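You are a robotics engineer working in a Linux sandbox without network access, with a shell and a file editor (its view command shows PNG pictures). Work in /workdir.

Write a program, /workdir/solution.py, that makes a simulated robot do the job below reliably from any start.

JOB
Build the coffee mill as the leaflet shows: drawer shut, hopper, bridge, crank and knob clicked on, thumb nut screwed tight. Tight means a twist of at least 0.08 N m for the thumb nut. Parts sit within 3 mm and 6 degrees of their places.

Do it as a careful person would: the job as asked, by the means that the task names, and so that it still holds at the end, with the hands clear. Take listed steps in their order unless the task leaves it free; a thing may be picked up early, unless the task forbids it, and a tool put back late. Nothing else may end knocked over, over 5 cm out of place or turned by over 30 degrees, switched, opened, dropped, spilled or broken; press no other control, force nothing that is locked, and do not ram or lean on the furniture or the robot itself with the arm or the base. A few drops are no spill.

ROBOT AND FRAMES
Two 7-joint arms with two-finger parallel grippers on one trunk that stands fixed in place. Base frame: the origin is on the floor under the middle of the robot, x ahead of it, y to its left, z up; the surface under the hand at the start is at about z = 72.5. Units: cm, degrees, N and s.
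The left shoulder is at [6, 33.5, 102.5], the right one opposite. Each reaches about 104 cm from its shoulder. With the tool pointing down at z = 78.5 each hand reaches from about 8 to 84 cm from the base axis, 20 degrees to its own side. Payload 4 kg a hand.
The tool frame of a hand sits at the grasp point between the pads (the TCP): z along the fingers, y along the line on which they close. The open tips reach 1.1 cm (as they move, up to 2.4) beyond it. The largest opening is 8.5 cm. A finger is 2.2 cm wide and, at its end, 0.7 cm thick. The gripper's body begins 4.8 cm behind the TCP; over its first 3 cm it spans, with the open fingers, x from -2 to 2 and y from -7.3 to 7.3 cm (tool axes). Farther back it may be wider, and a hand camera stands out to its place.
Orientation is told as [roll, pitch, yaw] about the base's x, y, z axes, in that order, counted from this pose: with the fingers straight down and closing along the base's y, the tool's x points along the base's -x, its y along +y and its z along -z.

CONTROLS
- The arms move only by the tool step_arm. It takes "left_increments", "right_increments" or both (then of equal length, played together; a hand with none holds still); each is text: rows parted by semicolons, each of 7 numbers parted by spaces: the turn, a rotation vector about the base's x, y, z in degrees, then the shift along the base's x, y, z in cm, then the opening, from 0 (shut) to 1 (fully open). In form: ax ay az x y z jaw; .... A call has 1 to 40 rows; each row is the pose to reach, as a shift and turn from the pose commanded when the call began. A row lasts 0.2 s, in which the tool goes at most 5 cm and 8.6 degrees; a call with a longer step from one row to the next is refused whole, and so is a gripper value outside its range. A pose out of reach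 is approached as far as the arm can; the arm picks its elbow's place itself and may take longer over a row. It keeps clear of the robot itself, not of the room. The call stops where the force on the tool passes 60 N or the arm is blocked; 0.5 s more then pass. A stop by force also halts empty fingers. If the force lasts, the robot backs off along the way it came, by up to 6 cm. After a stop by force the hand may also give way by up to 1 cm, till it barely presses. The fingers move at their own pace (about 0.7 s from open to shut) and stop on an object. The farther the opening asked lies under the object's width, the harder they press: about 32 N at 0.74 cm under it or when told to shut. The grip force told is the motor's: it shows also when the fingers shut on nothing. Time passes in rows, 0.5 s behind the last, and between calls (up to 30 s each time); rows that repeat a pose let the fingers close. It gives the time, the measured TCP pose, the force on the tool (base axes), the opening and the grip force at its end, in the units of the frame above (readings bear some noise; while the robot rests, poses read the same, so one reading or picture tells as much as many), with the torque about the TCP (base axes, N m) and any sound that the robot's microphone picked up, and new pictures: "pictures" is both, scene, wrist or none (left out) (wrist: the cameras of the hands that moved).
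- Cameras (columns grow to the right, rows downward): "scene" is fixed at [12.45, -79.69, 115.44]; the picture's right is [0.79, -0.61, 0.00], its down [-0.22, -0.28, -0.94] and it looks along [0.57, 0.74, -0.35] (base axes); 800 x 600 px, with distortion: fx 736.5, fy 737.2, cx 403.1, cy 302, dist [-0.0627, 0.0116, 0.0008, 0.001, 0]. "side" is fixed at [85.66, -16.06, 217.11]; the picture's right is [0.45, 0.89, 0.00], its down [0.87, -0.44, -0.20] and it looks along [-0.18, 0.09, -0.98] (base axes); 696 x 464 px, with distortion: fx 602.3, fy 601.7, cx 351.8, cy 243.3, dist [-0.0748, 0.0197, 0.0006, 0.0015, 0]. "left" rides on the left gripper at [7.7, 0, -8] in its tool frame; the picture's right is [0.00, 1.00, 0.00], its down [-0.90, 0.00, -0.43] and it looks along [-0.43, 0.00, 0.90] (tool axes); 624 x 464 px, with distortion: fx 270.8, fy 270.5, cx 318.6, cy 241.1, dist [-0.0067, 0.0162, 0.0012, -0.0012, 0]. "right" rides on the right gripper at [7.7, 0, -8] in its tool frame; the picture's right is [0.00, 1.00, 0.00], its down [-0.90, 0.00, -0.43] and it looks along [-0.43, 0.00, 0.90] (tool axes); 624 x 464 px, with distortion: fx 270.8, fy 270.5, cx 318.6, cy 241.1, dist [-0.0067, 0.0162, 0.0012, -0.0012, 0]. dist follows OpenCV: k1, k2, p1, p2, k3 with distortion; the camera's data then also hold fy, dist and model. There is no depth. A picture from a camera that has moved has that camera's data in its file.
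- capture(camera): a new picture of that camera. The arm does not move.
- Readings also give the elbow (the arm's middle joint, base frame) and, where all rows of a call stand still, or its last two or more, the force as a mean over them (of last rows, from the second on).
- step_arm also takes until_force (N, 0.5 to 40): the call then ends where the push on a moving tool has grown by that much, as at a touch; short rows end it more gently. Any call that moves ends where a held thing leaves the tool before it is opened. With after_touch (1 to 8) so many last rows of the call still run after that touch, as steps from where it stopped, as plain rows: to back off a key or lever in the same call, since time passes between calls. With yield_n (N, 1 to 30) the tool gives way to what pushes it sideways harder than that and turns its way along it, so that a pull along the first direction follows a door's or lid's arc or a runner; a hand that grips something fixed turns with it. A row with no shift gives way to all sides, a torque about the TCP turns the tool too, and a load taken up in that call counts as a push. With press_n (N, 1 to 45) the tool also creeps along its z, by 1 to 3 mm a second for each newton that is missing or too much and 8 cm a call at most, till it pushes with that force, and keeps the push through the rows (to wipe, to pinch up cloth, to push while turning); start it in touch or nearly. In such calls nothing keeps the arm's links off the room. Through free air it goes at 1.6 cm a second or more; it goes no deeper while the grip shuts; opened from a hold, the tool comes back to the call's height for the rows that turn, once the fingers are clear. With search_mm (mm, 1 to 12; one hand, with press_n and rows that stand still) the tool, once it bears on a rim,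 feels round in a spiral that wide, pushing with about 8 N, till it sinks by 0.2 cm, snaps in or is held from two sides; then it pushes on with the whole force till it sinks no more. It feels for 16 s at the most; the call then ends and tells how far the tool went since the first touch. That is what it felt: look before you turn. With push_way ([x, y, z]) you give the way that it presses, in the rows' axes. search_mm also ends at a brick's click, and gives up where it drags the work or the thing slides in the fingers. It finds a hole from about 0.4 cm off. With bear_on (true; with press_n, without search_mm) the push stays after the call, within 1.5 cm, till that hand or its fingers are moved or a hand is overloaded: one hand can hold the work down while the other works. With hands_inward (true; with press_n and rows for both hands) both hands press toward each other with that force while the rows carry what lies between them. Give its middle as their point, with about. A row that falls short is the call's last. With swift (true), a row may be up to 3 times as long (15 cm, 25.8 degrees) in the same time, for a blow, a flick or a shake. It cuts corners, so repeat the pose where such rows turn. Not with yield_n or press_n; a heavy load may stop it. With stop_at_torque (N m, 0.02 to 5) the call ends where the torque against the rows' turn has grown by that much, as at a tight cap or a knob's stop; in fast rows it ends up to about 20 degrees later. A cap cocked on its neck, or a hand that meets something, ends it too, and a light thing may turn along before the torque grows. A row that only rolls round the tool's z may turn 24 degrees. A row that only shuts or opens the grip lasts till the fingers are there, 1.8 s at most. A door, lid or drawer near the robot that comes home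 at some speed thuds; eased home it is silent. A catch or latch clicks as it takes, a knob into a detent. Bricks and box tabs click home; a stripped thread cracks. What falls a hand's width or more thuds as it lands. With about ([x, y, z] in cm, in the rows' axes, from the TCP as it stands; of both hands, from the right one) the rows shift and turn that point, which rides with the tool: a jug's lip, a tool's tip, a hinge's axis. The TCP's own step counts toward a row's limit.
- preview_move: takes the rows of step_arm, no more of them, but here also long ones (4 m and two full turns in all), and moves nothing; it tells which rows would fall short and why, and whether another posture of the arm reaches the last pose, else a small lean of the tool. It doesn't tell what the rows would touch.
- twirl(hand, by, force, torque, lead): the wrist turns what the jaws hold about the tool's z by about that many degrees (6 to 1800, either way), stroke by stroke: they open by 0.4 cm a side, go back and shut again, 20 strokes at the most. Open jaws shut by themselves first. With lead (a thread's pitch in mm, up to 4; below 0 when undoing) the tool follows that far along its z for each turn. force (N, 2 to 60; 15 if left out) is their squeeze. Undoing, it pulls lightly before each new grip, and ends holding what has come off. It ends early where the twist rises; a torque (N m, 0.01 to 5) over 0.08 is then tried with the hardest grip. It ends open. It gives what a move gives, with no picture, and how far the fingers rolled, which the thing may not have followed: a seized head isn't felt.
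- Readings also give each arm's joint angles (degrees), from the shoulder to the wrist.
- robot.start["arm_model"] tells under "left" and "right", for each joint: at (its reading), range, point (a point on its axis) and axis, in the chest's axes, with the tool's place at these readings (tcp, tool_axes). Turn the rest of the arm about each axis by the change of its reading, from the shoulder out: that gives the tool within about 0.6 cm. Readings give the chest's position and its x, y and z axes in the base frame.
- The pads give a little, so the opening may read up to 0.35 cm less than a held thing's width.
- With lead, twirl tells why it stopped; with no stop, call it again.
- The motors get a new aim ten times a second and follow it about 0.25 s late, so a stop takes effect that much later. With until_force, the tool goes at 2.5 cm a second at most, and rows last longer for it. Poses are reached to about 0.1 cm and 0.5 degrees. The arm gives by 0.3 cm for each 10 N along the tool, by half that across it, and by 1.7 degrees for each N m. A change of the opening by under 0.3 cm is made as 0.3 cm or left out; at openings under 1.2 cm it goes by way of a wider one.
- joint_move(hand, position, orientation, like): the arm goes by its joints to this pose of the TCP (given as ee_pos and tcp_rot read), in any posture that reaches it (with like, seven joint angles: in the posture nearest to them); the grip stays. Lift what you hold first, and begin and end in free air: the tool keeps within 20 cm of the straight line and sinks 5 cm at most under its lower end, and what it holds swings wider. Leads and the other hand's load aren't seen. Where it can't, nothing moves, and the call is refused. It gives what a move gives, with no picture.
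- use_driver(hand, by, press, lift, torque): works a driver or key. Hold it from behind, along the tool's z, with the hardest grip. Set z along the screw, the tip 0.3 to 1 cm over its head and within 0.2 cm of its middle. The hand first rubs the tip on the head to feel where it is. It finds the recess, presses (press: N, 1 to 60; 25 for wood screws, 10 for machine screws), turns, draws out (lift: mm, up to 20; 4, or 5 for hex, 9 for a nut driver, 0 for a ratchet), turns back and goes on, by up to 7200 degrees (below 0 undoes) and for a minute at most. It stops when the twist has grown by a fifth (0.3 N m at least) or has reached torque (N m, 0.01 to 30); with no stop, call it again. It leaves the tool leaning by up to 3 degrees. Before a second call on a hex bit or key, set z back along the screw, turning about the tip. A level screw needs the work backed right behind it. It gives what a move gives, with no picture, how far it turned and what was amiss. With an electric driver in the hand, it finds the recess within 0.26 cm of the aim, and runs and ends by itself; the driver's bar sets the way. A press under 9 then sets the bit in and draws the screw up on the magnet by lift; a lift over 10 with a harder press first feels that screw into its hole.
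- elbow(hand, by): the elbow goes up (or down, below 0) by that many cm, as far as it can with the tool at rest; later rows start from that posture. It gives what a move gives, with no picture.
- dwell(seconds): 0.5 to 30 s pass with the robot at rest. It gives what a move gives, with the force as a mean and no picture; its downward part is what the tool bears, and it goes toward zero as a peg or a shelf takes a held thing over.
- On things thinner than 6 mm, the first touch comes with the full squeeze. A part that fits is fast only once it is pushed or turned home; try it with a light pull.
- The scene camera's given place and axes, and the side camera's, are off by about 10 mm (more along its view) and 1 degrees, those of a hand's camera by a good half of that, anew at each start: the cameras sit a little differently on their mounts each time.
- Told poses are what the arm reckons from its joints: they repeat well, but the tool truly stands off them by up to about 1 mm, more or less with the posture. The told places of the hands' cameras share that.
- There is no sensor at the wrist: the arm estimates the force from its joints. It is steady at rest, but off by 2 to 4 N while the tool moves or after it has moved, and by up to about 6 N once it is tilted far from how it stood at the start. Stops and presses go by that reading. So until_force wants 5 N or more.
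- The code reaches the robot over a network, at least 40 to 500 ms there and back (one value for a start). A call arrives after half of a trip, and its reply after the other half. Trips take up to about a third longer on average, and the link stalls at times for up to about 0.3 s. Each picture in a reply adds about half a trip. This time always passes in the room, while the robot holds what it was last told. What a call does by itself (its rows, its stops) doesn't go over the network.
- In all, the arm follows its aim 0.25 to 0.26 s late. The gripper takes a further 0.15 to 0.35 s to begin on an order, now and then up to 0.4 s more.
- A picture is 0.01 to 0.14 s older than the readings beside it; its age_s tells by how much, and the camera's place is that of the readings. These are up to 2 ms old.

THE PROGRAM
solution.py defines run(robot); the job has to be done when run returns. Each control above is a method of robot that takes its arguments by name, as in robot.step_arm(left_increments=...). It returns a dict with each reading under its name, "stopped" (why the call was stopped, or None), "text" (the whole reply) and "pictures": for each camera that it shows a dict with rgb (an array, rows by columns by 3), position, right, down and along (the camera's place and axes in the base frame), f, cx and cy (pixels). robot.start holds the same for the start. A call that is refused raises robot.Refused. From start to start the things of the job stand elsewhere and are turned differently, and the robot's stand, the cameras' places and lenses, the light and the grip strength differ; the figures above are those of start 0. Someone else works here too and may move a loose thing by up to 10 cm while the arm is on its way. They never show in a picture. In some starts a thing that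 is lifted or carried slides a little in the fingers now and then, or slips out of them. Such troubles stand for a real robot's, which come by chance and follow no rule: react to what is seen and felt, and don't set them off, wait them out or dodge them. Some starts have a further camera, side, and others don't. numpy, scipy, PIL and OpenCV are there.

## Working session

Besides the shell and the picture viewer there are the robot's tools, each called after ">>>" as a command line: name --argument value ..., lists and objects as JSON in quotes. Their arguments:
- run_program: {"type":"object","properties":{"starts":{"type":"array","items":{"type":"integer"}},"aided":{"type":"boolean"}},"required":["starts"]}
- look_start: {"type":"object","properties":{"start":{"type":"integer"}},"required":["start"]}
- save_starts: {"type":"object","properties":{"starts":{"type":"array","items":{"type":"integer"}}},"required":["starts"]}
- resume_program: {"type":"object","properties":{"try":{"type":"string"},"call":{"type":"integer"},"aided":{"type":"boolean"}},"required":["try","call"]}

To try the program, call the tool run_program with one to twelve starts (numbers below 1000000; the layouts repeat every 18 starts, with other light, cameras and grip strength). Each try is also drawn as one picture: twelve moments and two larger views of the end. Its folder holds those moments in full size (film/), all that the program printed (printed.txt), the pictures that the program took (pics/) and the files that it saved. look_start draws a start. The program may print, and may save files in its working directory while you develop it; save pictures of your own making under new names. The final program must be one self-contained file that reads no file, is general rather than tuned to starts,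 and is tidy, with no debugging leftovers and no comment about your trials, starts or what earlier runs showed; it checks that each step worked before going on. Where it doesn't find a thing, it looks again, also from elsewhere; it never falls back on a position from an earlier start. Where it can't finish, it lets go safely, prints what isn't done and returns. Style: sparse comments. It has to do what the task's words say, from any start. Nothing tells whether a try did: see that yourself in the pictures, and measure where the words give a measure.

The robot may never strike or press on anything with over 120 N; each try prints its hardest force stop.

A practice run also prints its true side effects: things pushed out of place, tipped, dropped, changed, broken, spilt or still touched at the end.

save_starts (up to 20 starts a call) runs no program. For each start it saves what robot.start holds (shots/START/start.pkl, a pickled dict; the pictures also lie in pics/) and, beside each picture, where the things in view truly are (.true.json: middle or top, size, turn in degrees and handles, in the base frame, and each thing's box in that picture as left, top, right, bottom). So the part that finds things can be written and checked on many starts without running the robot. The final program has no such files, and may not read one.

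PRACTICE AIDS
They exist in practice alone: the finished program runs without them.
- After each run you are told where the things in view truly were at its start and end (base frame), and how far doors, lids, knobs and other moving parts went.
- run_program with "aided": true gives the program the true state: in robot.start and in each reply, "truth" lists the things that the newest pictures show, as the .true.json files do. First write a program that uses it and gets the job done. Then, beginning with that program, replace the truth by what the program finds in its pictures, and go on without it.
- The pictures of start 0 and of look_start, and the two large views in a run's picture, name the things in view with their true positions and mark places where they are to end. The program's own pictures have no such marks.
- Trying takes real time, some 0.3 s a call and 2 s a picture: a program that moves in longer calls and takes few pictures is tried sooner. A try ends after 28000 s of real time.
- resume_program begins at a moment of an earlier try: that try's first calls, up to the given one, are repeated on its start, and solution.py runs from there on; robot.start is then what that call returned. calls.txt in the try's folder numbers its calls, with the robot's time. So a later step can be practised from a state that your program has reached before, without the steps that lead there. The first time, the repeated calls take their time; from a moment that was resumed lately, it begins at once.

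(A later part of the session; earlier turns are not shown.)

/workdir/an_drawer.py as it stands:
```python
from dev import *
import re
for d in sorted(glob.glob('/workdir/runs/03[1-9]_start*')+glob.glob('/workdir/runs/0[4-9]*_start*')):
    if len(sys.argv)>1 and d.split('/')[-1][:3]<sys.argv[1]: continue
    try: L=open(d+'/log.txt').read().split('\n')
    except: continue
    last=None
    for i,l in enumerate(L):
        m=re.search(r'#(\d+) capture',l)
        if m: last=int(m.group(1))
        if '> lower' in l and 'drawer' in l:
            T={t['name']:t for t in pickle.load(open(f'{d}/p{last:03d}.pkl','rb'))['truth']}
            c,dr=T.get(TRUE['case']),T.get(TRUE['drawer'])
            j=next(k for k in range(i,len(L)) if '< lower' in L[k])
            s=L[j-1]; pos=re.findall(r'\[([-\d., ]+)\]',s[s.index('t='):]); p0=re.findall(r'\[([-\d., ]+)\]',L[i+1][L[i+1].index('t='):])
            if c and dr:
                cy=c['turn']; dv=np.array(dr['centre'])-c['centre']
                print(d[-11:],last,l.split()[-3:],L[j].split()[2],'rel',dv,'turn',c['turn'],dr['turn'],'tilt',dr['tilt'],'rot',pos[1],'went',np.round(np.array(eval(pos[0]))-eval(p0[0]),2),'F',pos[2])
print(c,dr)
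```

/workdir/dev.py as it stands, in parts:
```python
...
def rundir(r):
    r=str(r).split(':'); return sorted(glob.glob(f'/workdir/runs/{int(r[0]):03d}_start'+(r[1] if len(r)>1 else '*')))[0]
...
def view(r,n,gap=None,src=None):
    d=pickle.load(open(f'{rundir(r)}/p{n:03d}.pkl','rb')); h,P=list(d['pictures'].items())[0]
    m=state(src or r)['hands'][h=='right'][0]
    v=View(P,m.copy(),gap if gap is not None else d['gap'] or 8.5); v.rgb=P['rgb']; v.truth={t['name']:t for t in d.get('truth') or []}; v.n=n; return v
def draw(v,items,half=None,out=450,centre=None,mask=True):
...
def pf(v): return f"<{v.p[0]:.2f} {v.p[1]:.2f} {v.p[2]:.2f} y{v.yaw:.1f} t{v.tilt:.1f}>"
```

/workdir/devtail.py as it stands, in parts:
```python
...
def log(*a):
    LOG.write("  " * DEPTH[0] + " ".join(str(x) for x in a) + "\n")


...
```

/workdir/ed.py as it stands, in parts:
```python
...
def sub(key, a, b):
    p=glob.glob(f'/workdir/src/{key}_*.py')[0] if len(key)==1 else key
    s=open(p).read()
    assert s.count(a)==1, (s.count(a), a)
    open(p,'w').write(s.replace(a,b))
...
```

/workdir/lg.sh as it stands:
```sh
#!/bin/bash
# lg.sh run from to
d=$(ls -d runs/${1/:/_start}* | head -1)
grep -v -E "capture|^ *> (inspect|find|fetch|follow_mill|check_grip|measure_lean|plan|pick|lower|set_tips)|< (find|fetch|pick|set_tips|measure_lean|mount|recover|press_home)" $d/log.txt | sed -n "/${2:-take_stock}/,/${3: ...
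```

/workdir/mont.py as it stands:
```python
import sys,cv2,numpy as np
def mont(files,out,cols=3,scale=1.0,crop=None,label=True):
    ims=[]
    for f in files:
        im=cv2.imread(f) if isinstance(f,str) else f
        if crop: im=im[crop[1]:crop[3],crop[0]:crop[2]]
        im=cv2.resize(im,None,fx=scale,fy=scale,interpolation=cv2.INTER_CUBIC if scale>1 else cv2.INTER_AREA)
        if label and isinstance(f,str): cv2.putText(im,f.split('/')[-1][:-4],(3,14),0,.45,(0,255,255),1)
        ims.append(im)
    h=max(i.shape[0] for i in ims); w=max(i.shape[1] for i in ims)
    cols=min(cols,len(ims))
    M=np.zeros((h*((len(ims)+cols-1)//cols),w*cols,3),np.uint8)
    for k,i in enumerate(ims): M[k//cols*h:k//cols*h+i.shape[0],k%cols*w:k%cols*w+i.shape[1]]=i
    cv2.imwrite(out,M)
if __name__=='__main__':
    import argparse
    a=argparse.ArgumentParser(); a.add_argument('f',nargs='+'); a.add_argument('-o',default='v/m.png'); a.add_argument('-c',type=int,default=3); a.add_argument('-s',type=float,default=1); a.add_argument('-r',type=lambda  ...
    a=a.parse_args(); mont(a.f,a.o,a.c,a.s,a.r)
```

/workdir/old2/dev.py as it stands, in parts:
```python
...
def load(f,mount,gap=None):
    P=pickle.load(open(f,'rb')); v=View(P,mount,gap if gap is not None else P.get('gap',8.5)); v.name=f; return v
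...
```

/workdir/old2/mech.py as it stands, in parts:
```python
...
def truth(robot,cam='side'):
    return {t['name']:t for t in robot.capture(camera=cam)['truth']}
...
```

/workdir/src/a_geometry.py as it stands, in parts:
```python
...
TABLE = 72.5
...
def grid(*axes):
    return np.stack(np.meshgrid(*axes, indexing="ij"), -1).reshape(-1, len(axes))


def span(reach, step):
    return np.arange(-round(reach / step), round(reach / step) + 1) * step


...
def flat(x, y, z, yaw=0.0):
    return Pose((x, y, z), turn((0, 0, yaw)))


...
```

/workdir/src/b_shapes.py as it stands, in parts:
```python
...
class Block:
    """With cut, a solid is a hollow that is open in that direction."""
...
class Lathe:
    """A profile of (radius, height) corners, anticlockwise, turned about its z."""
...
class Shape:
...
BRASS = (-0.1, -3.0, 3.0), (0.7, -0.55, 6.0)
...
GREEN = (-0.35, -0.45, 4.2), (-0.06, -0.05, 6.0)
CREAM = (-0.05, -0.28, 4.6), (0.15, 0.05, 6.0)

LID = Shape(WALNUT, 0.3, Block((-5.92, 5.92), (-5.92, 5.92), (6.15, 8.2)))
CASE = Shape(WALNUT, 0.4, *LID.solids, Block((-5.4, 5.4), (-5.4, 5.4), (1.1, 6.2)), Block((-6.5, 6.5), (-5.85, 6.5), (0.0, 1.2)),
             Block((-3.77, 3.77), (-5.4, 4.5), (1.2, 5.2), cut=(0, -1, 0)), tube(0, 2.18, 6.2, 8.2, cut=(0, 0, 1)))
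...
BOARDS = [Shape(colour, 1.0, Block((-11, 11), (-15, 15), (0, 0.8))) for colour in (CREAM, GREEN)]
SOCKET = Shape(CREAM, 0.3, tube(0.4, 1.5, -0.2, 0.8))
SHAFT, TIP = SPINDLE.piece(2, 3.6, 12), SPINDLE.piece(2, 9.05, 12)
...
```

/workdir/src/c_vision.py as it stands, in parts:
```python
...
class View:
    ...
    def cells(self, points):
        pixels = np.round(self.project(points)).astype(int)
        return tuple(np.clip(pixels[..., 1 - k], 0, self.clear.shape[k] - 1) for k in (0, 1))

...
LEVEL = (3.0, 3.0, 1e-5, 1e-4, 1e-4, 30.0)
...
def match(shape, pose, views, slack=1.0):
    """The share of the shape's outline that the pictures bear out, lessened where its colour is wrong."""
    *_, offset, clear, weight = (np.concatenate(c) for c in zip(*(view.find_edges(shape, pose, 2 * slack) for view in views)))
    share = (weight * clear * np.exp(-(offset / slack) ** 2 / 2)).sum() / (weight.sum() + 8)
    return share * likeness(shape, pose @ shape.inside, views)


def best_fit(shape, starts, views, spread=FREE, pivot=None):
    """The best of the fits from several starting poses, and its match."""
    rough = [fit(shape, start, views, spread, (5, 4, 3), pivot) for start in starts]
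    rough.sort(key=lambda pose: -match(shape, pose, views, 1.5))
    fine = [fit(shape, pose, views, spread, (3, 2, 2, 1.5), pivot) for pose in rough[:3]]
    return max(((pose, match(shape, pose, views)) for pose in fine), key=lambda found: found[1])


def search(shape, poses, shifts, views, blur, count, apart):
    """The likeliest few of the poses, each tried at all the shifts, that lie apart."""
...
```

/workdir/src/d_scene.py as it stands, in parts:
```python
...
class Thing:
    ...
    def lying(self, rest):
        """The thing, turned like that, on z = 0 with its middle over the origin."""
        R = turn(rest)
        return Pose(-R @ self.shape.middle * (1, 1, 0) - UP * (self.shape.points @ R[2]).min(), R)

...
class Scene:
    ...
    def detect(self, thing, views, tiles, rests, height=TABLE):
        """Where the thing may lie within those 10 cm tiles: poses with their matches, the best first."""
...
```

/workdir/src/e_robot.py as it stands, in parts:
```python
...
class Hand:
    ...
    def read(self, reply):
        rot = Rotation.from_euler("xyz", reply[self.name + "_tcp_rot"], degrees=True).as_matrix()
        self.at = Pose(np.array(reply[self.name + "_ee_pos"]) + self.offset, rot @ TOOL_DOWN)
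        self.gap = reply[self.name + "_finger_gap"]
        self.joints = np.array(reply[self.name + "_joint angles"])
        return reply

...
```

```bash
cd /workdir; sed -i "s/\['turn'\]/['yaw']/g; s/^print(c,dr)//" an_drawer.py; python an_drawer.py | cut -c1-250; python - <<'EOF'
import json,glob,numpy as np,collections
S=collections.defaultdict(list)
for s in range(18):
    T={}
    for f in glob.glob(f'shots/{s}/**/*.true.json',recursive=True):
        j=json.load(open(f))
        for t in (j if isinstance(j,list) else j.get('things',j.get('truth'))): T[t['name']]=t
    g=T['green prep board']
    for n,t in T.items(): S[n].append((s,np.round(np.array(t['centre'])-[*g['centre'][:2],72.5],1),t['size'],t.get('yaw')))
for n,v in S.items():
    a=np.array([x[1] for x in v]); print(n,len(v),a.min(0),a.max(0),v[0][2],set(x[3] for x in v) if len(set(x[3] for x in v))<5 else '')
EOF
```

```text
032_start27 109 ['left', 'drawer', '0.00'] True rel [-13.3  -0.2  -0.8] turn -90.0 -90.0 tilt 0 rot -0.3, -0.3, -179.8 went [ 5.32 -0.04  0.01] F -1.3, 0.5, -0.4
033_start27 109 ['left', 'drawer', '0.00'] True rel [-13.4  -0.2  -0.7] turn -90.0 -89.0 tilt 0 rot -0.1, -0.2, -179.7 went [5.29 0.07 0.03] F -1.2, -0.2, -2.4
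034_start47 82 ['left', 'drawer', '0.00'] True rel [-13.3   0.   -0.7] turn -89.0 -89.0 tilt 0 rot 0.2, -0.3, -179.4 went [ 5.31 -0.01  0.05] F -0.5, 0.0, -0.6
035_start54 82 ['[0.0,', '0.0,', '0.0]'] True rel [-13.5   0.1  -0.7] turn -90.0 -90.0 tilt 0 rot 0.0, 0.0, -0.3 went [ 5.3  -0.08  0.  ] F 1.3, -0.3, -1.1
035_start55 104 ['[0.0,', '0.0,', '0.0]'] False rel [-13.3  -0.2  -0.7] turn -90.0 -90.0 tilt 0 rot 0.3, 0.2, 0.3 went [ 0.81 -0.04  0.14] F -0.9, -1.3, -1.7
035_start55 111 ['[0.0,', '0.15,', '0.0]'] True rel [-14.2  -0.1  -0.7] turn -90.0 -90.0 tilt 0 rot 0.4, 0.3, 0.2 went [ 5.36 -0.04  0.07] F -2.0, -1.4, 0.0
035_start56 79 ['[0.0,', '0.0,', '0.0]'] True rel [-13.5  -0.1  -0.6] turn -90.0 -90.0 tilt 1 rot 0.2, 1.7, -179.8 went [ 5.32 -0.04 -0.05] F -1.2, 1.6, -0.5
035_start57 82 ['[0.0,', '0.0,', '0.0]'] True rel [-13.5  -0.1  -0.7] turn -90.0 -90.0 tilt 0 rot 0.3, 0.3, -179.9 went [ 5.32 -0.04  0.03] F 1.2, 1.6, 0.2
035_start58 97 ['[0.0,', '0.15,', '0.0]'] False rel [-13.6   1.2  -1. ] turn -89.0 -89.0 tilt 5 rot 0.2, 3.9, -178.8 went [ 0.91 -0.02 -0.07] F 0.9, 0.3, 0.9
035_start58 131 ['[0.0,', '0.0,', '0.0]'] True rel [-13.4   0.3  -0.6] turn -91.0 -91.0 tilt 0 rot -0.2, -0.3, 178.9 went [ 5.35 -0.12 -0.02] F -0.3, 0.7, -0.7
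035_start59 80 ['[0.0,', '0.0,', '0.0]'] False rel [-13.6   0.   -0.8] turn -90.0 -90.0 tilt 1 rot 0.0, 0.6, 0.1 went [ 0.52 -0.02 -0.02] F 0.6, -1.4, -1.2
035_start59 87 ['[0.0,', '0.15,', '0.0]'] True rel [-14.2  -0.1  -0.7] turn -90.0 -90.0 tilt 1 rot -0.7, 0.6, 0.0 went [ 5.36 -0.06  0.  ] F -1.0, -0.4, -0.6
035_start59 144 ['[0.0,', '0.0,', '0.0]'] False rel [-6.4 -0.3 -0.7] turn -88.0 -88.0 tilt 0 rot 0.3, -0.5, 0.4 went [ 0.05 -0.11  0.08] F -0.5, -3.2, -0.7
035_start59 151 ['[0.0,', '0.15,', '0.0]'] False rel [-7.3 -0.4 -0.8] turn -87.0 -88.0 tilt 2 rot 0.4, 0.7, -0.1 went [0.52 0.02 0.  ] F 0.8, -0.6, -2.4
035_start59 158 ['[-0.13,', '-0.07,', '0.0]'] False rel [-7.1 -0.3 -0.7] turn -86.0 -89.0 tilt 2 rot 0.1, 1.2, -0.2 went [ 1.87 -0.05 -0.01] F 0.1, 0.9, -3.5
035_start59 165 ['[0.13,', '-0.08,', '0.0]'] True rel [-8.7 -0.6 -0.8] turn -84.0 -88.0 tilt 2 rot -0.1, 1.7, -0.8 went [ 5.39 -0.06  0.04] F -1.9, -0.5, -3.0
035_start59 200 ['[0.0,', '0.0,', '0.0]'] False rel [-8.5 -1.  -0.5] turn -81.0 -86.0 tilt 2 rot 0.2, -2.4, 2.9 went [ 0.   -0.13  0.16] F -0.7, -2.5, -4.0
035_start59 207 ['[0.0,', '0.15,', '0.0]'] False rel [-8.5 -1.  -0.5] turn -82.0 -85.0 tilt 2 rot 0.2, -3.9, 2.5 went [ 0.12 -0.07 -0.05] F -0.8, -0.1, 0.8
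035_start59 214 ['[-0.13,', '-0.07,', '0.0]'] False rel [-8.7 -1.1 -0.4] turn -81.0 -85.0 tilt 3 rot 0.3, -4.9, 2.7 went [ 0.06 -0.15  0.11] F -1.2, -2.0, -2.6
035_start59 221 ['[0.13,', '-0.08,', '0.0]'] False rel [-8.4 -0.9 -0.3] turn -82.0 -86.0 tilt 3 rot 0.2, -5.0, 2.8 went [ 0.04 -0.15  0.11] F -3.6, -2.2, -1.2
035_start59 245 ['[0.0,', '0.0,', '0.0]'] True rel [-13.4  -0.7  -0.8] turn -86.0 -86.0 tilt 0 rot 0.0, 0.2, 3.4 went [5.33 0.24 0.01] F -0.9, -0.1, -0.9
coffee mill case 18 [-6.8 23.2  4.1] [11.1 36.2  4.1] [13.2, 12.6, 8.2] 
grounds drawer 18 [-14.7  40.5   2.8] [14.2 57.5  3. ] [8.8, 12.2, 4.4] 
burr ring 18 [-15.9  45.1   2. ] [16.7 65.   2.3] [4.2, 4.2, 3.0] 
burr spindle 18 [ 6.1 40.1  6.6] [17.1 52.   6.6] [2.7, 2.7, 11.1] 
notched collar 18 [-14.6 -15.3   0.4] [16.7 11.3  1.2] [3.0, 2.9, 0.8] 
bean hopper 18 [-10.2 -12.    2.5] [17.5 12.9  2.8] [9.0, 9.0, 4.0] 
bearing bridge 18 [-12.6  40.5   1. ] [15.6 69.9  1.8] [10.0, 2.1, 2.1] 
mill crank 18 [-18.4 -12.8   1.1] [15.9 15.1  1.9] [9.6, 1.9, 2.2] 
thumb nut 18 [-18.3 -10.4   0.9] [21.8  9.6  1.7] [2.5, 2.5, 1.8] 
crank knob 18 [-14.1 -13.7   1.2] [18.3 13.2  2. ] [2.8, 2.8, 3.5] 
green prep board 18 [0.  0.  0.4] [0.  0.  0.4] [22.0, 30.0, 0.8] 
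cream prep board 18 [-4.  47.2  0.9] [ 6.7 57.5  0.9] [22.0, 30.0, 1.8] 
coffee mill leaflet 4 [32.5 14.9 13.3] [36.6 38.4 13.3] [42.0, 19.3, 26.5] {-96.0, -95.0, -93.0, -92.0}
yellow beaker 5 [  8.3 -26.8   4.4] [ 12.6 -20.3   4.4] [6.0, 5.8, 8.8] {-90.0}
green beaker 2 [ 21.8 -22.3   4.4] [ 22.1 -18.6   4.4] [6.0, 5.8, 8.8] {-90.0}
```

```bash
cd /workdir; ./lg.sh 035:58 "#440" "#520" 150 | grep -v best_fit | head -75; ls runs/035_start58 | grep -v pkl; ls runs/035_start58/film; sed -n 495p runs/035_start58/calls.txt | cut -c1-300
```

```text
 #440 right 1 [47.87 -42.35 76.74] [0.3 59.9 -119.9] F [-0.1 1.9 -2.0] gap 8.5 
 #441 right 17 [52.96 -8.5 97.46] [-0.1 0.0 -15.1] F [-1.6 -0.7 -1.1] gap 8.5 
 #443 right 16 [63.18 -5.85 97.47] [-0.2 0.0 -134.8] F [-1.0 -0.1 -1.3] gap 8.5 
 < follow_mill 0.03 case <58.68 -9.97 72.50 y-91.0 t0.0>
 #445 right 9 [52.09 -38.7 95.15] [0.2 11.9 165.1] F [-1.6 -0.4 -0.4] gap 8.5 
 #447 right 13 [51.87 -32.14 94.41] [0.3 0.0 -105.0] F [-1.2 -1.0 -0.5] gap 8.5 
 #449 right 13 [48.53 -37.89 95.14] [-0.1 12.0 -14.9] F [-0.7 0.7 -1.4] gap 8.5 
 #451 right 4 [46.87 -35.6 84.24] [-0.1 0.1 -14.8] F [0.2 -0.9 -0.7] gap 8.5 
 #453 right 17 [48.3 -35.28 84.09] [-0.3 0.0 -135.1] F [-0.6 -1.2 0.3] gap 8.5 
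 < inspect [<51.68 -36.24 74.29 y157.4 t90.2> 0.69]
 < plan pose <51.68 -36.24 74.29 y157.4 t90.2>
 < plan [left crank H0.42 <4.72 -1.94 0.59 y-165.0 t90.0> <58.66 -10.04 87.70 y-91.0 t0.0>] pose <51.68 -36.24 74.29 y157.4 t90.2>
 #455 right 4 [48.3 -35.32 101.59] [-0.2 0.2 -135.1] F [-0.9 0.5 -0.6] gap 8.5 
 #456 joint_move right [35.96 -42.01 105.53] [-0.2 -0.1 -70.0] F [0.4 -0.1 -0.8] gap 8.5 
 #457 left 1 [36.01 42.05 105.48] [0.1 -0.1 69.8] F [-0.2 0.1 1.1] gap 2.2 
 #458 left 19 [45.84 -34.36 80.91] [0.0 16.3 156.1] F [0.1 -1.1 0.3] gap 2.2 
 #460 left 7 [('uf' 8)] [47.16 -34.89 76.08] [-0.4 16.1 156.0] F [0.6 0.0 2.0] gap 2.2 
 #461 left 1 [47.13 -34.9 76.1] [-0.4 16.1 156.0] F [0.2 -0.1 1.9] gap 0.47 
 #462 left 2 [47.12 -34.86 77.11] [-0.4 16.1 156.0] F [0.5 0.0 -0.1] gap 0.47 
 > insert left crank 0.00
 #463 left 20 [54.07 -10.58 90.08] [76.2 19.1 -82.9] F [-2.1 0.2 2.0] gap 0.47 left hand out of reach approached as far as the arm can: row 16 (row 16
 ! insert: the left hand found no free way
 ! fetch: the left hand found no free way
! mount: the left hand found no free way
> recover
 > put_down left <51.68 -36.24 74.29 y157.4 t90.2>
 #464 left 16 [47.12 -34.97 77.13] [0.0 16.4 156.2] F [-0.5 -0.3 -0.2] gap 0.47 
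 #465 left 4 [('uf' 7)] [47.1 -34.93 76.11] [-0.1 16.3 156.2] F [-0.2 -0.1 1.8] gap 0.47 
 #466 left 1 [47.12 -34.9 76.01] [-0.1 16.3 156.2] F [-0.3 -0.7 0.8] gap 1.58 
 #467 left 3 [46.34 -34.66 78.97] [-0.1 16.3 156.2] F [0.1 0.2 1.4] gap 1.58 
 < put_down
> mount crank
 #468 left 7 [44.95 -34.56 80.77] [-0.1 16.3 156.2] F [0.3 -0.8 1.1] gap 1.58 left hand out of reach approached as far as the arm can: row 1 (row 1: t
 #469 joint_move left [35.99 42.0 105.53] [0.0 0.0 70.1] F [0.5 0.1 0.3] gap 1.58 
 #470 right 10 [53.06 -8.59 97.54] [0.1 0.1 -15.0] F [-0.6 -0.7 -0.7] gap 8.5 
 #472 right 16 [63.2 -5.72 97.4] [-0.1 -0.1 -135.0] F [-0.3 0.0 -1.5] gap 8.5 
 ! follow_mill: the mill is not where it was
! mount: the mill is not where it was
> recover
> mount crank
 #474 right 2 [63.19 -5.73 97.52] [-0.1 -0.1 -135.0] F [-0.4 0.2 -1.4] gap 8.5 
 #476 right 17 [52.96 -8.54 97.54] [0.2 0.2 -14.7] F [-0.5 0.2 -2.1] gap 8.5 
 < follow_mill 14.81 case <61.57 0.18 72.50 y-56.9 t0.0>
 #478 right 8 [46.95 -35.64 84.23] [0.1 0.2 -14.8] F [-1.5 -0.7 -1.0] gap 8.5 
 #480 right 17 [48.15 -35.29 84.13] [-0.3 -0.2 -135.3] F [-0.6 -0.8 -0.7] gap 8.5 
 < inspect [<51.72 -36.19 74.30 y157.0 t90.1> 0.69] pose <51.66 -36.28 74.33 y157.5 t90.1>
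 < plan [right crank H0.42 <4.72 -1.94 0.59 y-165.0 t90.0> <61.59 0.11 87.70 y-56.9 t0.0>] pose <51.72 -36.19 74.30 y157.0 t90.1>
 #482 right 1 [48.17 -35.29 84.16] [-0.2 -0.2 -135.3] F [-0.5 -0.7 -0.8] gap 2.2 
 #483 right 10 [45.75 -34.4 81.06] [-0.2 16.2 156.0] F [-1.4 -1.2 0.1] gap 2.2 
 #485 right 7 [('uf' 8)] [47.03 -34.84 76.17] [-0.1 16.2 156.0] F [-0.4 -1.3 0.1] gap 2.2 
 #486 right 1 [47.01 -34.85 76.18] [-0.1 16.2 156.1] F [-0.5 -1.4 0.3] gap 0.47 
 #487 right 2 [47.0 -34.85 77.13] [-0.1 16.2 156.0] F [-1.4 -1.3 -2.1] gap 0.47 
 > insert right crank 0.00
 #488 right 21 [57.69 -20.51 88.8] [39.2 -56.9 -3.6] F [-1.3 1.4 -5.3] gap 0.47 
 #489 right 11 [62.44 -14.01 91.16] [90.1 -0.4 -42.1] F [-1.5 1.9 -3.5] gap 0.47 
 #491 right 5 [62.42 -4.99 91.1] [90.0 0.1 -42.1] F [-1.0 0.1 -4.6] gap 0.47 
 < check_grip CG crank moved [-0.01 -0.06 0.01] turned [-0.06 0.0 1.01] ERR [0.07 0.01 -0.07] tilt 1/0 NOM [0.06 0.01 -0.01] tilt 0/0
 < follow_mill 0.39 case <61.57 0.18 72.50 y-56.9 t0.0>
 #493 right 2 [62.47 -5.05 90.08] [90.1 -0.5 -41.5] F [-0.7 0.6 -3.1] gap 0.47 
 #494 right 13 [('uf' 7)] [62.53 -4.99 89.18] [90.2 -2.2 -41.1] F [-1.6 2.5 -4.2] gap 0.47 STOP stopped in row 13 (right hand): the arm was blocked (u
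 #495 right 3 [('press_n' 9) ('search_mm' 4) ('push_way' [0 0 -1])] [62.57 -4.94 88.84] [90.6 -3.8 -40.4] F [-0.8 3.0 -3.8] gap 0.47 STOP stopped in r
 #496 right 7 [('uf' 7)] [62.58 -5.14 88.72] [90.3 -2.5 -41.6] F [-3.1 2.1 -0.4] gap 0.5 
 #497 right 3 [('press_n' 9) ('search_mm' 4) ('push_way' [0 0 -1])] [62.48 -5.01 88.74] [90.4 -3.0 -41.2] F [-1.9 2.9 -2.8] gap 0.47 STOP stopped in r
 < lower False pose <51.72 -36.19 74.30 y157.0 t90.1>
 #498 right 5 [62.51 -5.13 91.2] [89.9 -0.8 -42.0] F [-2.1 2.0 -4.7] gap 0.47 
 #499 right 5 [62.5 -14.17 91.14] [89.9 -0.8 -42.0] F [-0.5 2.2 -2.8] gap 0.47 
 #501 right 5 [62.43 -5.01 91.19] [89.9 -0.8 -42.0] F [-1.7 0.7 -4.3] gap 0.47 
 < check_grip CG crank moved [0.0 -0.01 -0.01] turned [-0.94 -0.02 -0.05] ERR [0.06 -0.01 -0.07] tilt 1/1 NOM [0.06 -0.0 -0.07] tilt 0/1
 < follow_mill 0.33 case <61.57 0.18 72.50 y-56.9 t0.0>
 #503 right 2 [62.41 -5.01 90.17] [89.0 -0.9 -41.5] F [-1.9 0.6 -3.0] gap 0.47 
 #504 right 13 [('uf' 7)] [62.44 -4.94 88.04] [89.1 -1.3 -41.3] F [-1.0 -1.3 -1.7] gap 0.47 
 < lower True pose <51.72 -36.19 74.30 y157.0 t90.1>
 #505 right 1 [62.61 -5.2 88.13] [89.1 -2.1 -42.0] F [-0.9 1.7 -1.8] gap 1.58 
 #506 right 3 [61.73 -5.67 88.28] [89.1 -2.4 -41.8] F [0.4 1.9 -2.1] gap 1.58 STOP stopped in row 3 (right hand): the arm was blocked (upper arm on so
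 < insert pose <61.56 0.21 87.32 y-56.3 t0.4>
calls.txt
film
film.png
log.txt
pics
printed.txt
solution.py
00_0s.png
01_62s.png
02_135s.png
03_192s.png
04_277s.png
05_388s.png
06_484s.png
07_670s.png
08_923s.png
09_1138s.png
10_1333s.png
11_1549s.png
495 1092.5 s step_arm
```

```bash
cd /workdir; cat > t1.py <<'EOF'
from dev import *
ims=[]
for r,n in (('35:59',16),('35:57',16),('35:56',16),('35:58',18),('35:55',16),('35:54',16)):
    v=view(r,n)
    items=[]
    for name in ('yellow beaker','green beaker','purple beaker'):
        t=v.truth.get(name)
        if t:
            sh=Shape(BRASS,0.4,Lathe([(0,0),(2.5,0),(2.9,8.8),(2.6,8.8),(2.3,0.5),(0,0.5)]))
            p=flat(*t['centre'][:2],72.5); items.append((sh,p))
            print(r,name,np.percentile(v.tint[v.cells(p@sh.inside)],[10,50,90],axis=0).T.round(2).tolist())
    t=v.truth.get('coffee mill leaflet'); print(t)
    ims.append(draw(v,items[:3],out=600))
mont(ims,3) if False else cv2.imwrite('v/m.png',np.vstack([np.hstack(ims[:3]),np.hstack(ims[3:])]))
EOF
python t1.py
```

```text
35:59 yellow beaker [[0.21, 0.3, 0.39], [-2.1, -1.23, -0.77], [4.56, 4.9, 5.18]]
35:59 green beaker [[-0.54, -0.42, -0.2], [-0.79, -0.75, -0.56], [4.46, 4.76, 5.1]]
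35:59 purple beaker [[-0.92, 0.27, 0.41], [-0.97, 0.32, 0.51], [4.12, 4.34, 4.92]]
None
35:57 yellow beaker [[0.32, 0.36, 0.4], [-1.74, -1.61, -1.04], [4.38, 4.6, 4.77]]
35:57 green beaker [[0.11, 0.17, 0.23], [-0.39, -0.22, -0.14], [3.09, 3.64, 4.0]]
35:57 purple beaker [[0.13, 0.18, 0.24], [-0.25, -0.2, -0.12], [2.7, 2.95, 3.34]]
{'name': 'coffee mill leaflet', 'centre': [90.9, -15.6, 85.8], 'size': [42.0, 19.3, 26.5], 'yaw': -77.0, 'tilt': 0, 'foot_top_z': [72.5, 99.0]}
35:56 yellow beaker [[0.28, 0.35, 0.39], [-1.75, -1.56, -1.1], [4.1, 4.41, 4.64]]
35:56 green beaker [[-0.52, -0.44, -0.26], [-0.89, -0.81, -0.65], [4.06, 4.3, 4.7]]
35:56 purple beaker [[-0.88, -0.17, 0.47], [-0.98, -0.26, 0.51], [3.67, 3.93, 4.85]]
None
{'name': 'coffee mill leaflet', 'centre': [82.5, -8.3, 85.8], 'size': [42.0, 19.3, 26.5], 'yaw': -96.0, 'tilt': 0, 'foot_top_z': [72.5, 99.0]}
35:55 yellow beaker [[0.19, 0.29, 0.35], [-1.62, -1.51, -0.58], [3.57, 4.46, 4.66]]
35:55 green beaker [[-0.56, -0.39, 0.05], [-0.78, -0.7, -0.23], [3.66, 4.24, 4.51]]
{'name': 'coffee mill leaflet', 'centre': [93.9, -13.6, 85.8], 'size': [42.0, 19.3, 26.5], 'yaw': -92.0, 'tilt': 0, 'foot_top_z': [72.5, 99.0]}
35:54 yellow beaker [[0.13, 0.3, 0.36], [-1.58, -1.44, -0.2], [3.84, 4.82, 4.96]]
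35:54 green beaker [[-0.51, -0.4, -0.32], [-0.81, -0.77, -0.73], [4.45, 4.69, 4.87]]
35:54 purple beaker [[-0.76, -0.73, 0.43], [-0.83, -0.78, 0.51], [4.28, 4.41, 4.91]]
None
```

View /workdir/v/m.png

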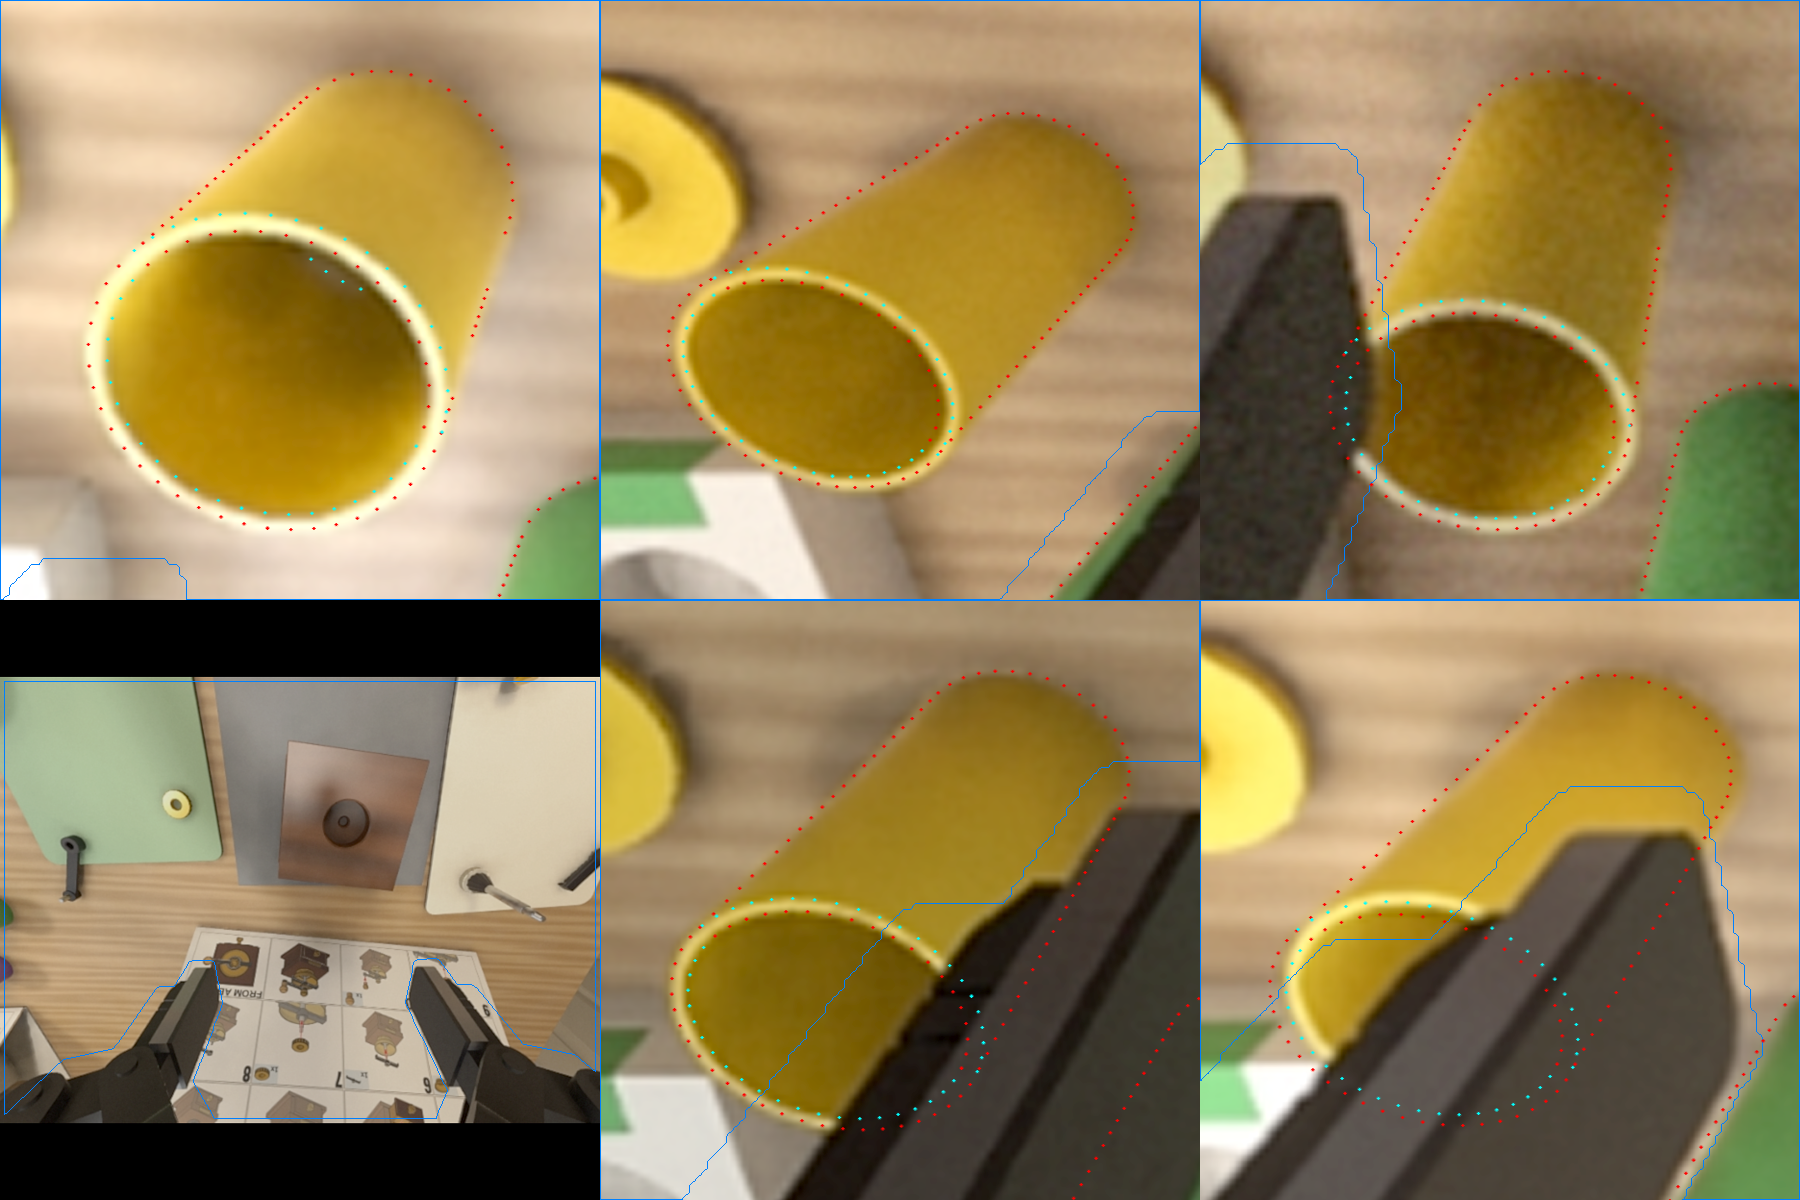

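```bash
cd /workdir; cat ed.py build.py; cp -r src src_035; python - <<'EOF'
from ed import *
sub('b','''CREAM = (-0.05, -0.28, 4.6), (0.15, 0.05, 6.0)
''','''CREAM = (-0.05, -0.28, 4.6), (0.15, 0.05, 6.0)
PAPER = (-0.1, -0.28, 4.2), (0.18, 0.1, 6.0)
PLASTICS = ((0.1, -3.0, 3.6), (0.5, -0.85, 6.0)), ((-1.3, -1.3, 3.4), (-0.25, -0.5, 6.0)), ((0.1, 0.15, 3.2), (0.8, 0.9, 6.0))
''')
sub('b','''SOCKET = Shape(''','''BEAKERS = [Shape(colour, 0.4, Lathe([(0, 0), (2.5, 0), (2.87, 8.8), (2.62, 8.8), (2.3, 0.5), (0, 0.5)])) for colour in PLASTICS]
LEAFLET = Shape(PAPER, 1.0, Block((0, 0.3), (-21, 21), (0, 28.1)))
SOCKET = Shape(''')
EOF
cat > t2.py <<'EOF'
from dev import *
def ov(r):
    L=open(rundir(r)+'/log.txt').read().split('< overview')[0]
    import re
    return [view(r,int(n)) for n in re.findall(r'#(\d+) capture',L)]
ims=[]
for r in ['35:54','35:55','35:56','35:57','35:58','35:59']:
    vs=ov(r); T={}
    for v in vs: T.update(v.truth); v.mount=np.zeros(6)
    sc=Scene([])
    t0=time.time()
    th=Thing(LEAFLET,period=360,rests=((0,20,0),))
    poses=[flat(x,y,TABLE,a)@th.lying((0,20,0)) for a in span(20,2) for x,y in grid(np.arange(60,110,10),np.arange(-30,30,10))]
    st=search(LEAFLET,poses,grid(np.arange(-4.5,5),np.arange(-4.5,5),[0]),vs,4,4,3)
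    p,s=best_fit(LEAFLET,st,vs,LEVEL)
    t=T.get('coffee mill leaflet')
    print(r,pf(p),round(s,2),[round(match(LEAFLET,q,vs,2),2) for q in st],t and (t['centre'],t['yaw']),(flat(*p.p,p.yaw)@(9.65,0,0)),round(time.time()-t0,1))
    ims.append(draw(vs[2],[(LEAFLET,p)],half=312,out=600))
    for sh,n in zip(BEAKERS,('yellow','green','purple')):
        t0=time.time()
        f=sc.detect(Thing(sh,period=0),vs,grid(np.arange(50,110,10),np.arange(-70,-20,10)),((0,0,0),),TABLE)
        t=T.get(n+' beaker')
        print('   ',n,[(pf(p),round(s,2)) for p,s in f[:2]],t and t['centre'],round(time.time()-t0,1))
cv2.imwrite('v/m.png',np.vstack([np.hstack(ims[:3]),np.hstack(ims[3:])]))
EOF
OMP_NUM_THREADS=1 python t2.py
```

```text
import glob
def sub(key, a, b):
    p=glob.glob(f'/workdir/src/{key}_*.py')[0] if len(key)==1 else key
    s=open(p).read()
    assert s.count(a)==1, (s.count(a), a)
    open(p,'w').write(s.replace(a,b))
def method(key, name, text):
    """replaces a method (or function) by name"""
    import re
    p=glob.glob(f'/workdir/src/{key}_*.py')[0]
    s=open(p).read()
    m=list(re.finditer(rf'^( *)def {name}\(', s, re.M)); assert len(m)==1,(name,len(m))
    m=m[0]; ind=m.group(1)
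    end=re.search(rf'\n\n+(?= {{0,{len(ind)}}}\S)', s[m.start():])
    stop=m.start()+end.start() if end else len(s.rstrip('\n'))
    open(p,'w').write(s[:m.start()]+text.strip('\n')+s[stop:])
"""build.py [final] [RESUME=path]: joins src/ into solution.py"""
import sys, glob, re
text = ""
for f in sorted(glob.glob("/workdir/src/[a-z]_*.py")):
    body = open(f).read()
    body = re.sub(r"^from [a-z]_\w+ import \*\n", "", body)
    text += body
if "final" not in sys.argv:
    tail = open("/workdir/devtail.py").read()
    for a in sys.argv[1:]:
        if "=" in a:
            k, v = a.split("=", 1)
            tail = tail.replace(f"{k} = None", f"{k} = {v!r}")
    text += "\n\n" + tail
open("/workdir/solution.py", "w").write(text)
compile(text, "solution.py", "exec")
print(len(text.split("\n")), "lines")
35:54 <85.60 -4.38 72.60 y2.9 t20.0> 0.52 [np.float64(0.61), np.float64(0.5), np.float64(0.55), np.float64(0.55)] ([94.1, -4.3, 85.8], -87.0) [95.24 -3.89 72.6 ] 3.8
    yellow [('<73.33 -56.12 72.70 y1.6 t0.8>', np.float64(0.67)), ('<77.12 -57.66 73.37 y-7.7 t0.9>', np.float64(0.21))] [73.5, -55.0, 76.9] 1.6
    green [('<82.83 -51.70 72.80 y-2.7 t1.0>', np.float64(0.74)), ('<93.08 -56.54 72.37 y0.3 t0.8>', np.float64(0.47))] [83.0, -50.5, 76.9] 0.5
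    purple [('<104.78 -62.99 73.31 y7.5 t0.4>', np.float64(0.37)), ('<93.06 -56.55 72.37 y-4.1 t0.8>', np.float64(0.34))] [92.5, -55.0, 76.9] 0.3
35:55 <85.25 -14.35 72.60 y-4.7 t20.0> 0.49 [np.float64(0.52), np.float64(0.43), np.float64(0.48), np.float64(0.42)] ([93.9, -13.6, 85.8], -92.0) [ 94.87 -15.14  72.6 ] 3.4
    yellow [('<73.43 -55.17 71.96 y4.1 t0.3>', np.float64(0.6)), ('<79.65 -61.10 72.46 y-3.6 t1.9>', np.float64(0.23))] [73.5, -55.0, 76.9] 1.3
    green [('<82.96 -50.73 72.01 y11.9 t0.7>', np.float64(0.66)), ('<72.12 -75.27 72.58 y0.3 t0.2>', np.float64(0.27))] [83.0, -50.5, 76.9] 0.3
    purple [('<97.02 -64.48 73.30 y7.7 t0.6>', np.float64(0.45)), ('<95.24 -62.57 73.30 y7.6 t0.0>', np.float64(0.25))] None 0.3
35:56 <88.94 12.16 72.60 y-4.8 t20.0> 0.45 [np.float64(0.43), np.float64(0.39), np.float64(0.35), np.float64(0.33)] ([99.2, 11.2, 85.8], -95.0) [98.55 11.36 72.6 ] 3.2
    yellow [('<73.82 -44.36 72.33 y4.2 t1.7>', np.float64(0.45)), ('<75.82 -44.94 73.40 y-0.1 t2.7>', np.float64(0.21))] [73.5, -45.0, 76.9] 0.9
    green [('<83.54 -39.90 72.12 y2.4 t1.3>', np.float64(0.49)), ('<73.54 -64.12 72.38 y8.4 t0.2>', np.float64(0.24))] [83.0, -40.5, 76.9] 0.6
    purple [('<84.53 -65.83 72.54 y-8.1 t0.2>', np.float64(0.25)), ('<73.00 -73.88 72.54 y-0.4 t0.6>', np.float64(0.25))] [92.5, -45.0, 76.9] 0.6
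35:57 <80.34 -14.46 72.60 y12.2 t20.0> 0.43 [np.float64(0.47), np.float64(0.35), np.float64(0.41), np.float64(0.37)] ([90.9, -15.6, 85.8], -77.0) [ 89.77 -12.42  72.6 ] 3.4
    yellow [('<68.21 -59.69 72.01 y-0.3 t0.9>', np.float64(0.66)), ('<66.60 -69.22 72.46 y-7.7 t1.6>', np.float64(0.26))] [68.5, -60.0, 76.9] 1.0
    green [('<76.67 -53.35 73.27 y3.5 t0.6>', np.float64(0.4)), ('<75.05 -51.39 73.31 y-3.8 t0.6>', np.float64(0.16))] [78.0, -55.5, 76.9] 0.4
    purple [('<86.39 -58.72 72.47 y-8.7 t0.7>', np.float64(0.65)), ('<83.63 -55.44 73.29 y-7.7 t0.2>', np.float64(0.28))] [87.5, -60.0, 76.9] 0.2
35:58 <73.37 -8.06 72.60 y-8.4 t20.0> 0.45 [np.float64(0.58), np.float64(0.51), np.float64(0.24), np.float64(0.5)] ([82.5, -8.3, 85.8], -96.0) [82.91 -9.47 72.6 ] 3.6
    yellow [('<58.51 -59.83 72.65 y4.1 t0.9>', np.float64(0.7)), ('<57.32 -71.57 72.45 y-0.1 t1.8>', np.float64(0.19))] [58.5, -60.0, 76.9] 1.0
    green [('<68.03 -55.36 72.63 y4.8 t0.9>', np.float64(0.67)), ('<73.45 -61.22 72.52 y8.0 t1.0>', np.float64(0.21))] [68.0, -55.5, 76.9] 0.4
    purple [('<77.59 -59.93 72.58 y2.6 t0.9>', np.float64(0.42)), ('<85.80 -67.81 73.28 y-7.7 t1.2>', np.float64(0.25))] [77.5, -60.0, 76.9] 0.4
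35:59 <78.86 -0.06 72.60 y20.1 t20.0> 0.57 [np.float64(0.72), np.float64(0.46), np.float64(0.45), np.float64(0.45)] ([87.7, 3.5, 85.8], -70.0) [87.93  3.25 72.6 ] 3.6
    yellow [('<62.92 -45.12 72.39 y4.0 t1.0>', np.float64(0.64)), ('<66.93 -47.01 73.34 y-3.5 t1.1>', np.float64(0.17))] [63.5, -45.0, 76.9] 1.1
    green [('<72.46 -40.60 72.49 y8.8 t0.2>', np.float64(0.67)), ('<81.92 -45.10 72.51 y4.4 t0.7>', np.float64(0.31))] [73.0, -40.5, 76.9] 0.5
    purple [('<81.91 -45.12 72.50 y-9.0 t0.2>', np.float64(0.51)), ('<61.57 -74.13 73.38 y3.3 t1.8>', np.float64(0.3))] [82.5, -45.0, 76.9] 0.5
```

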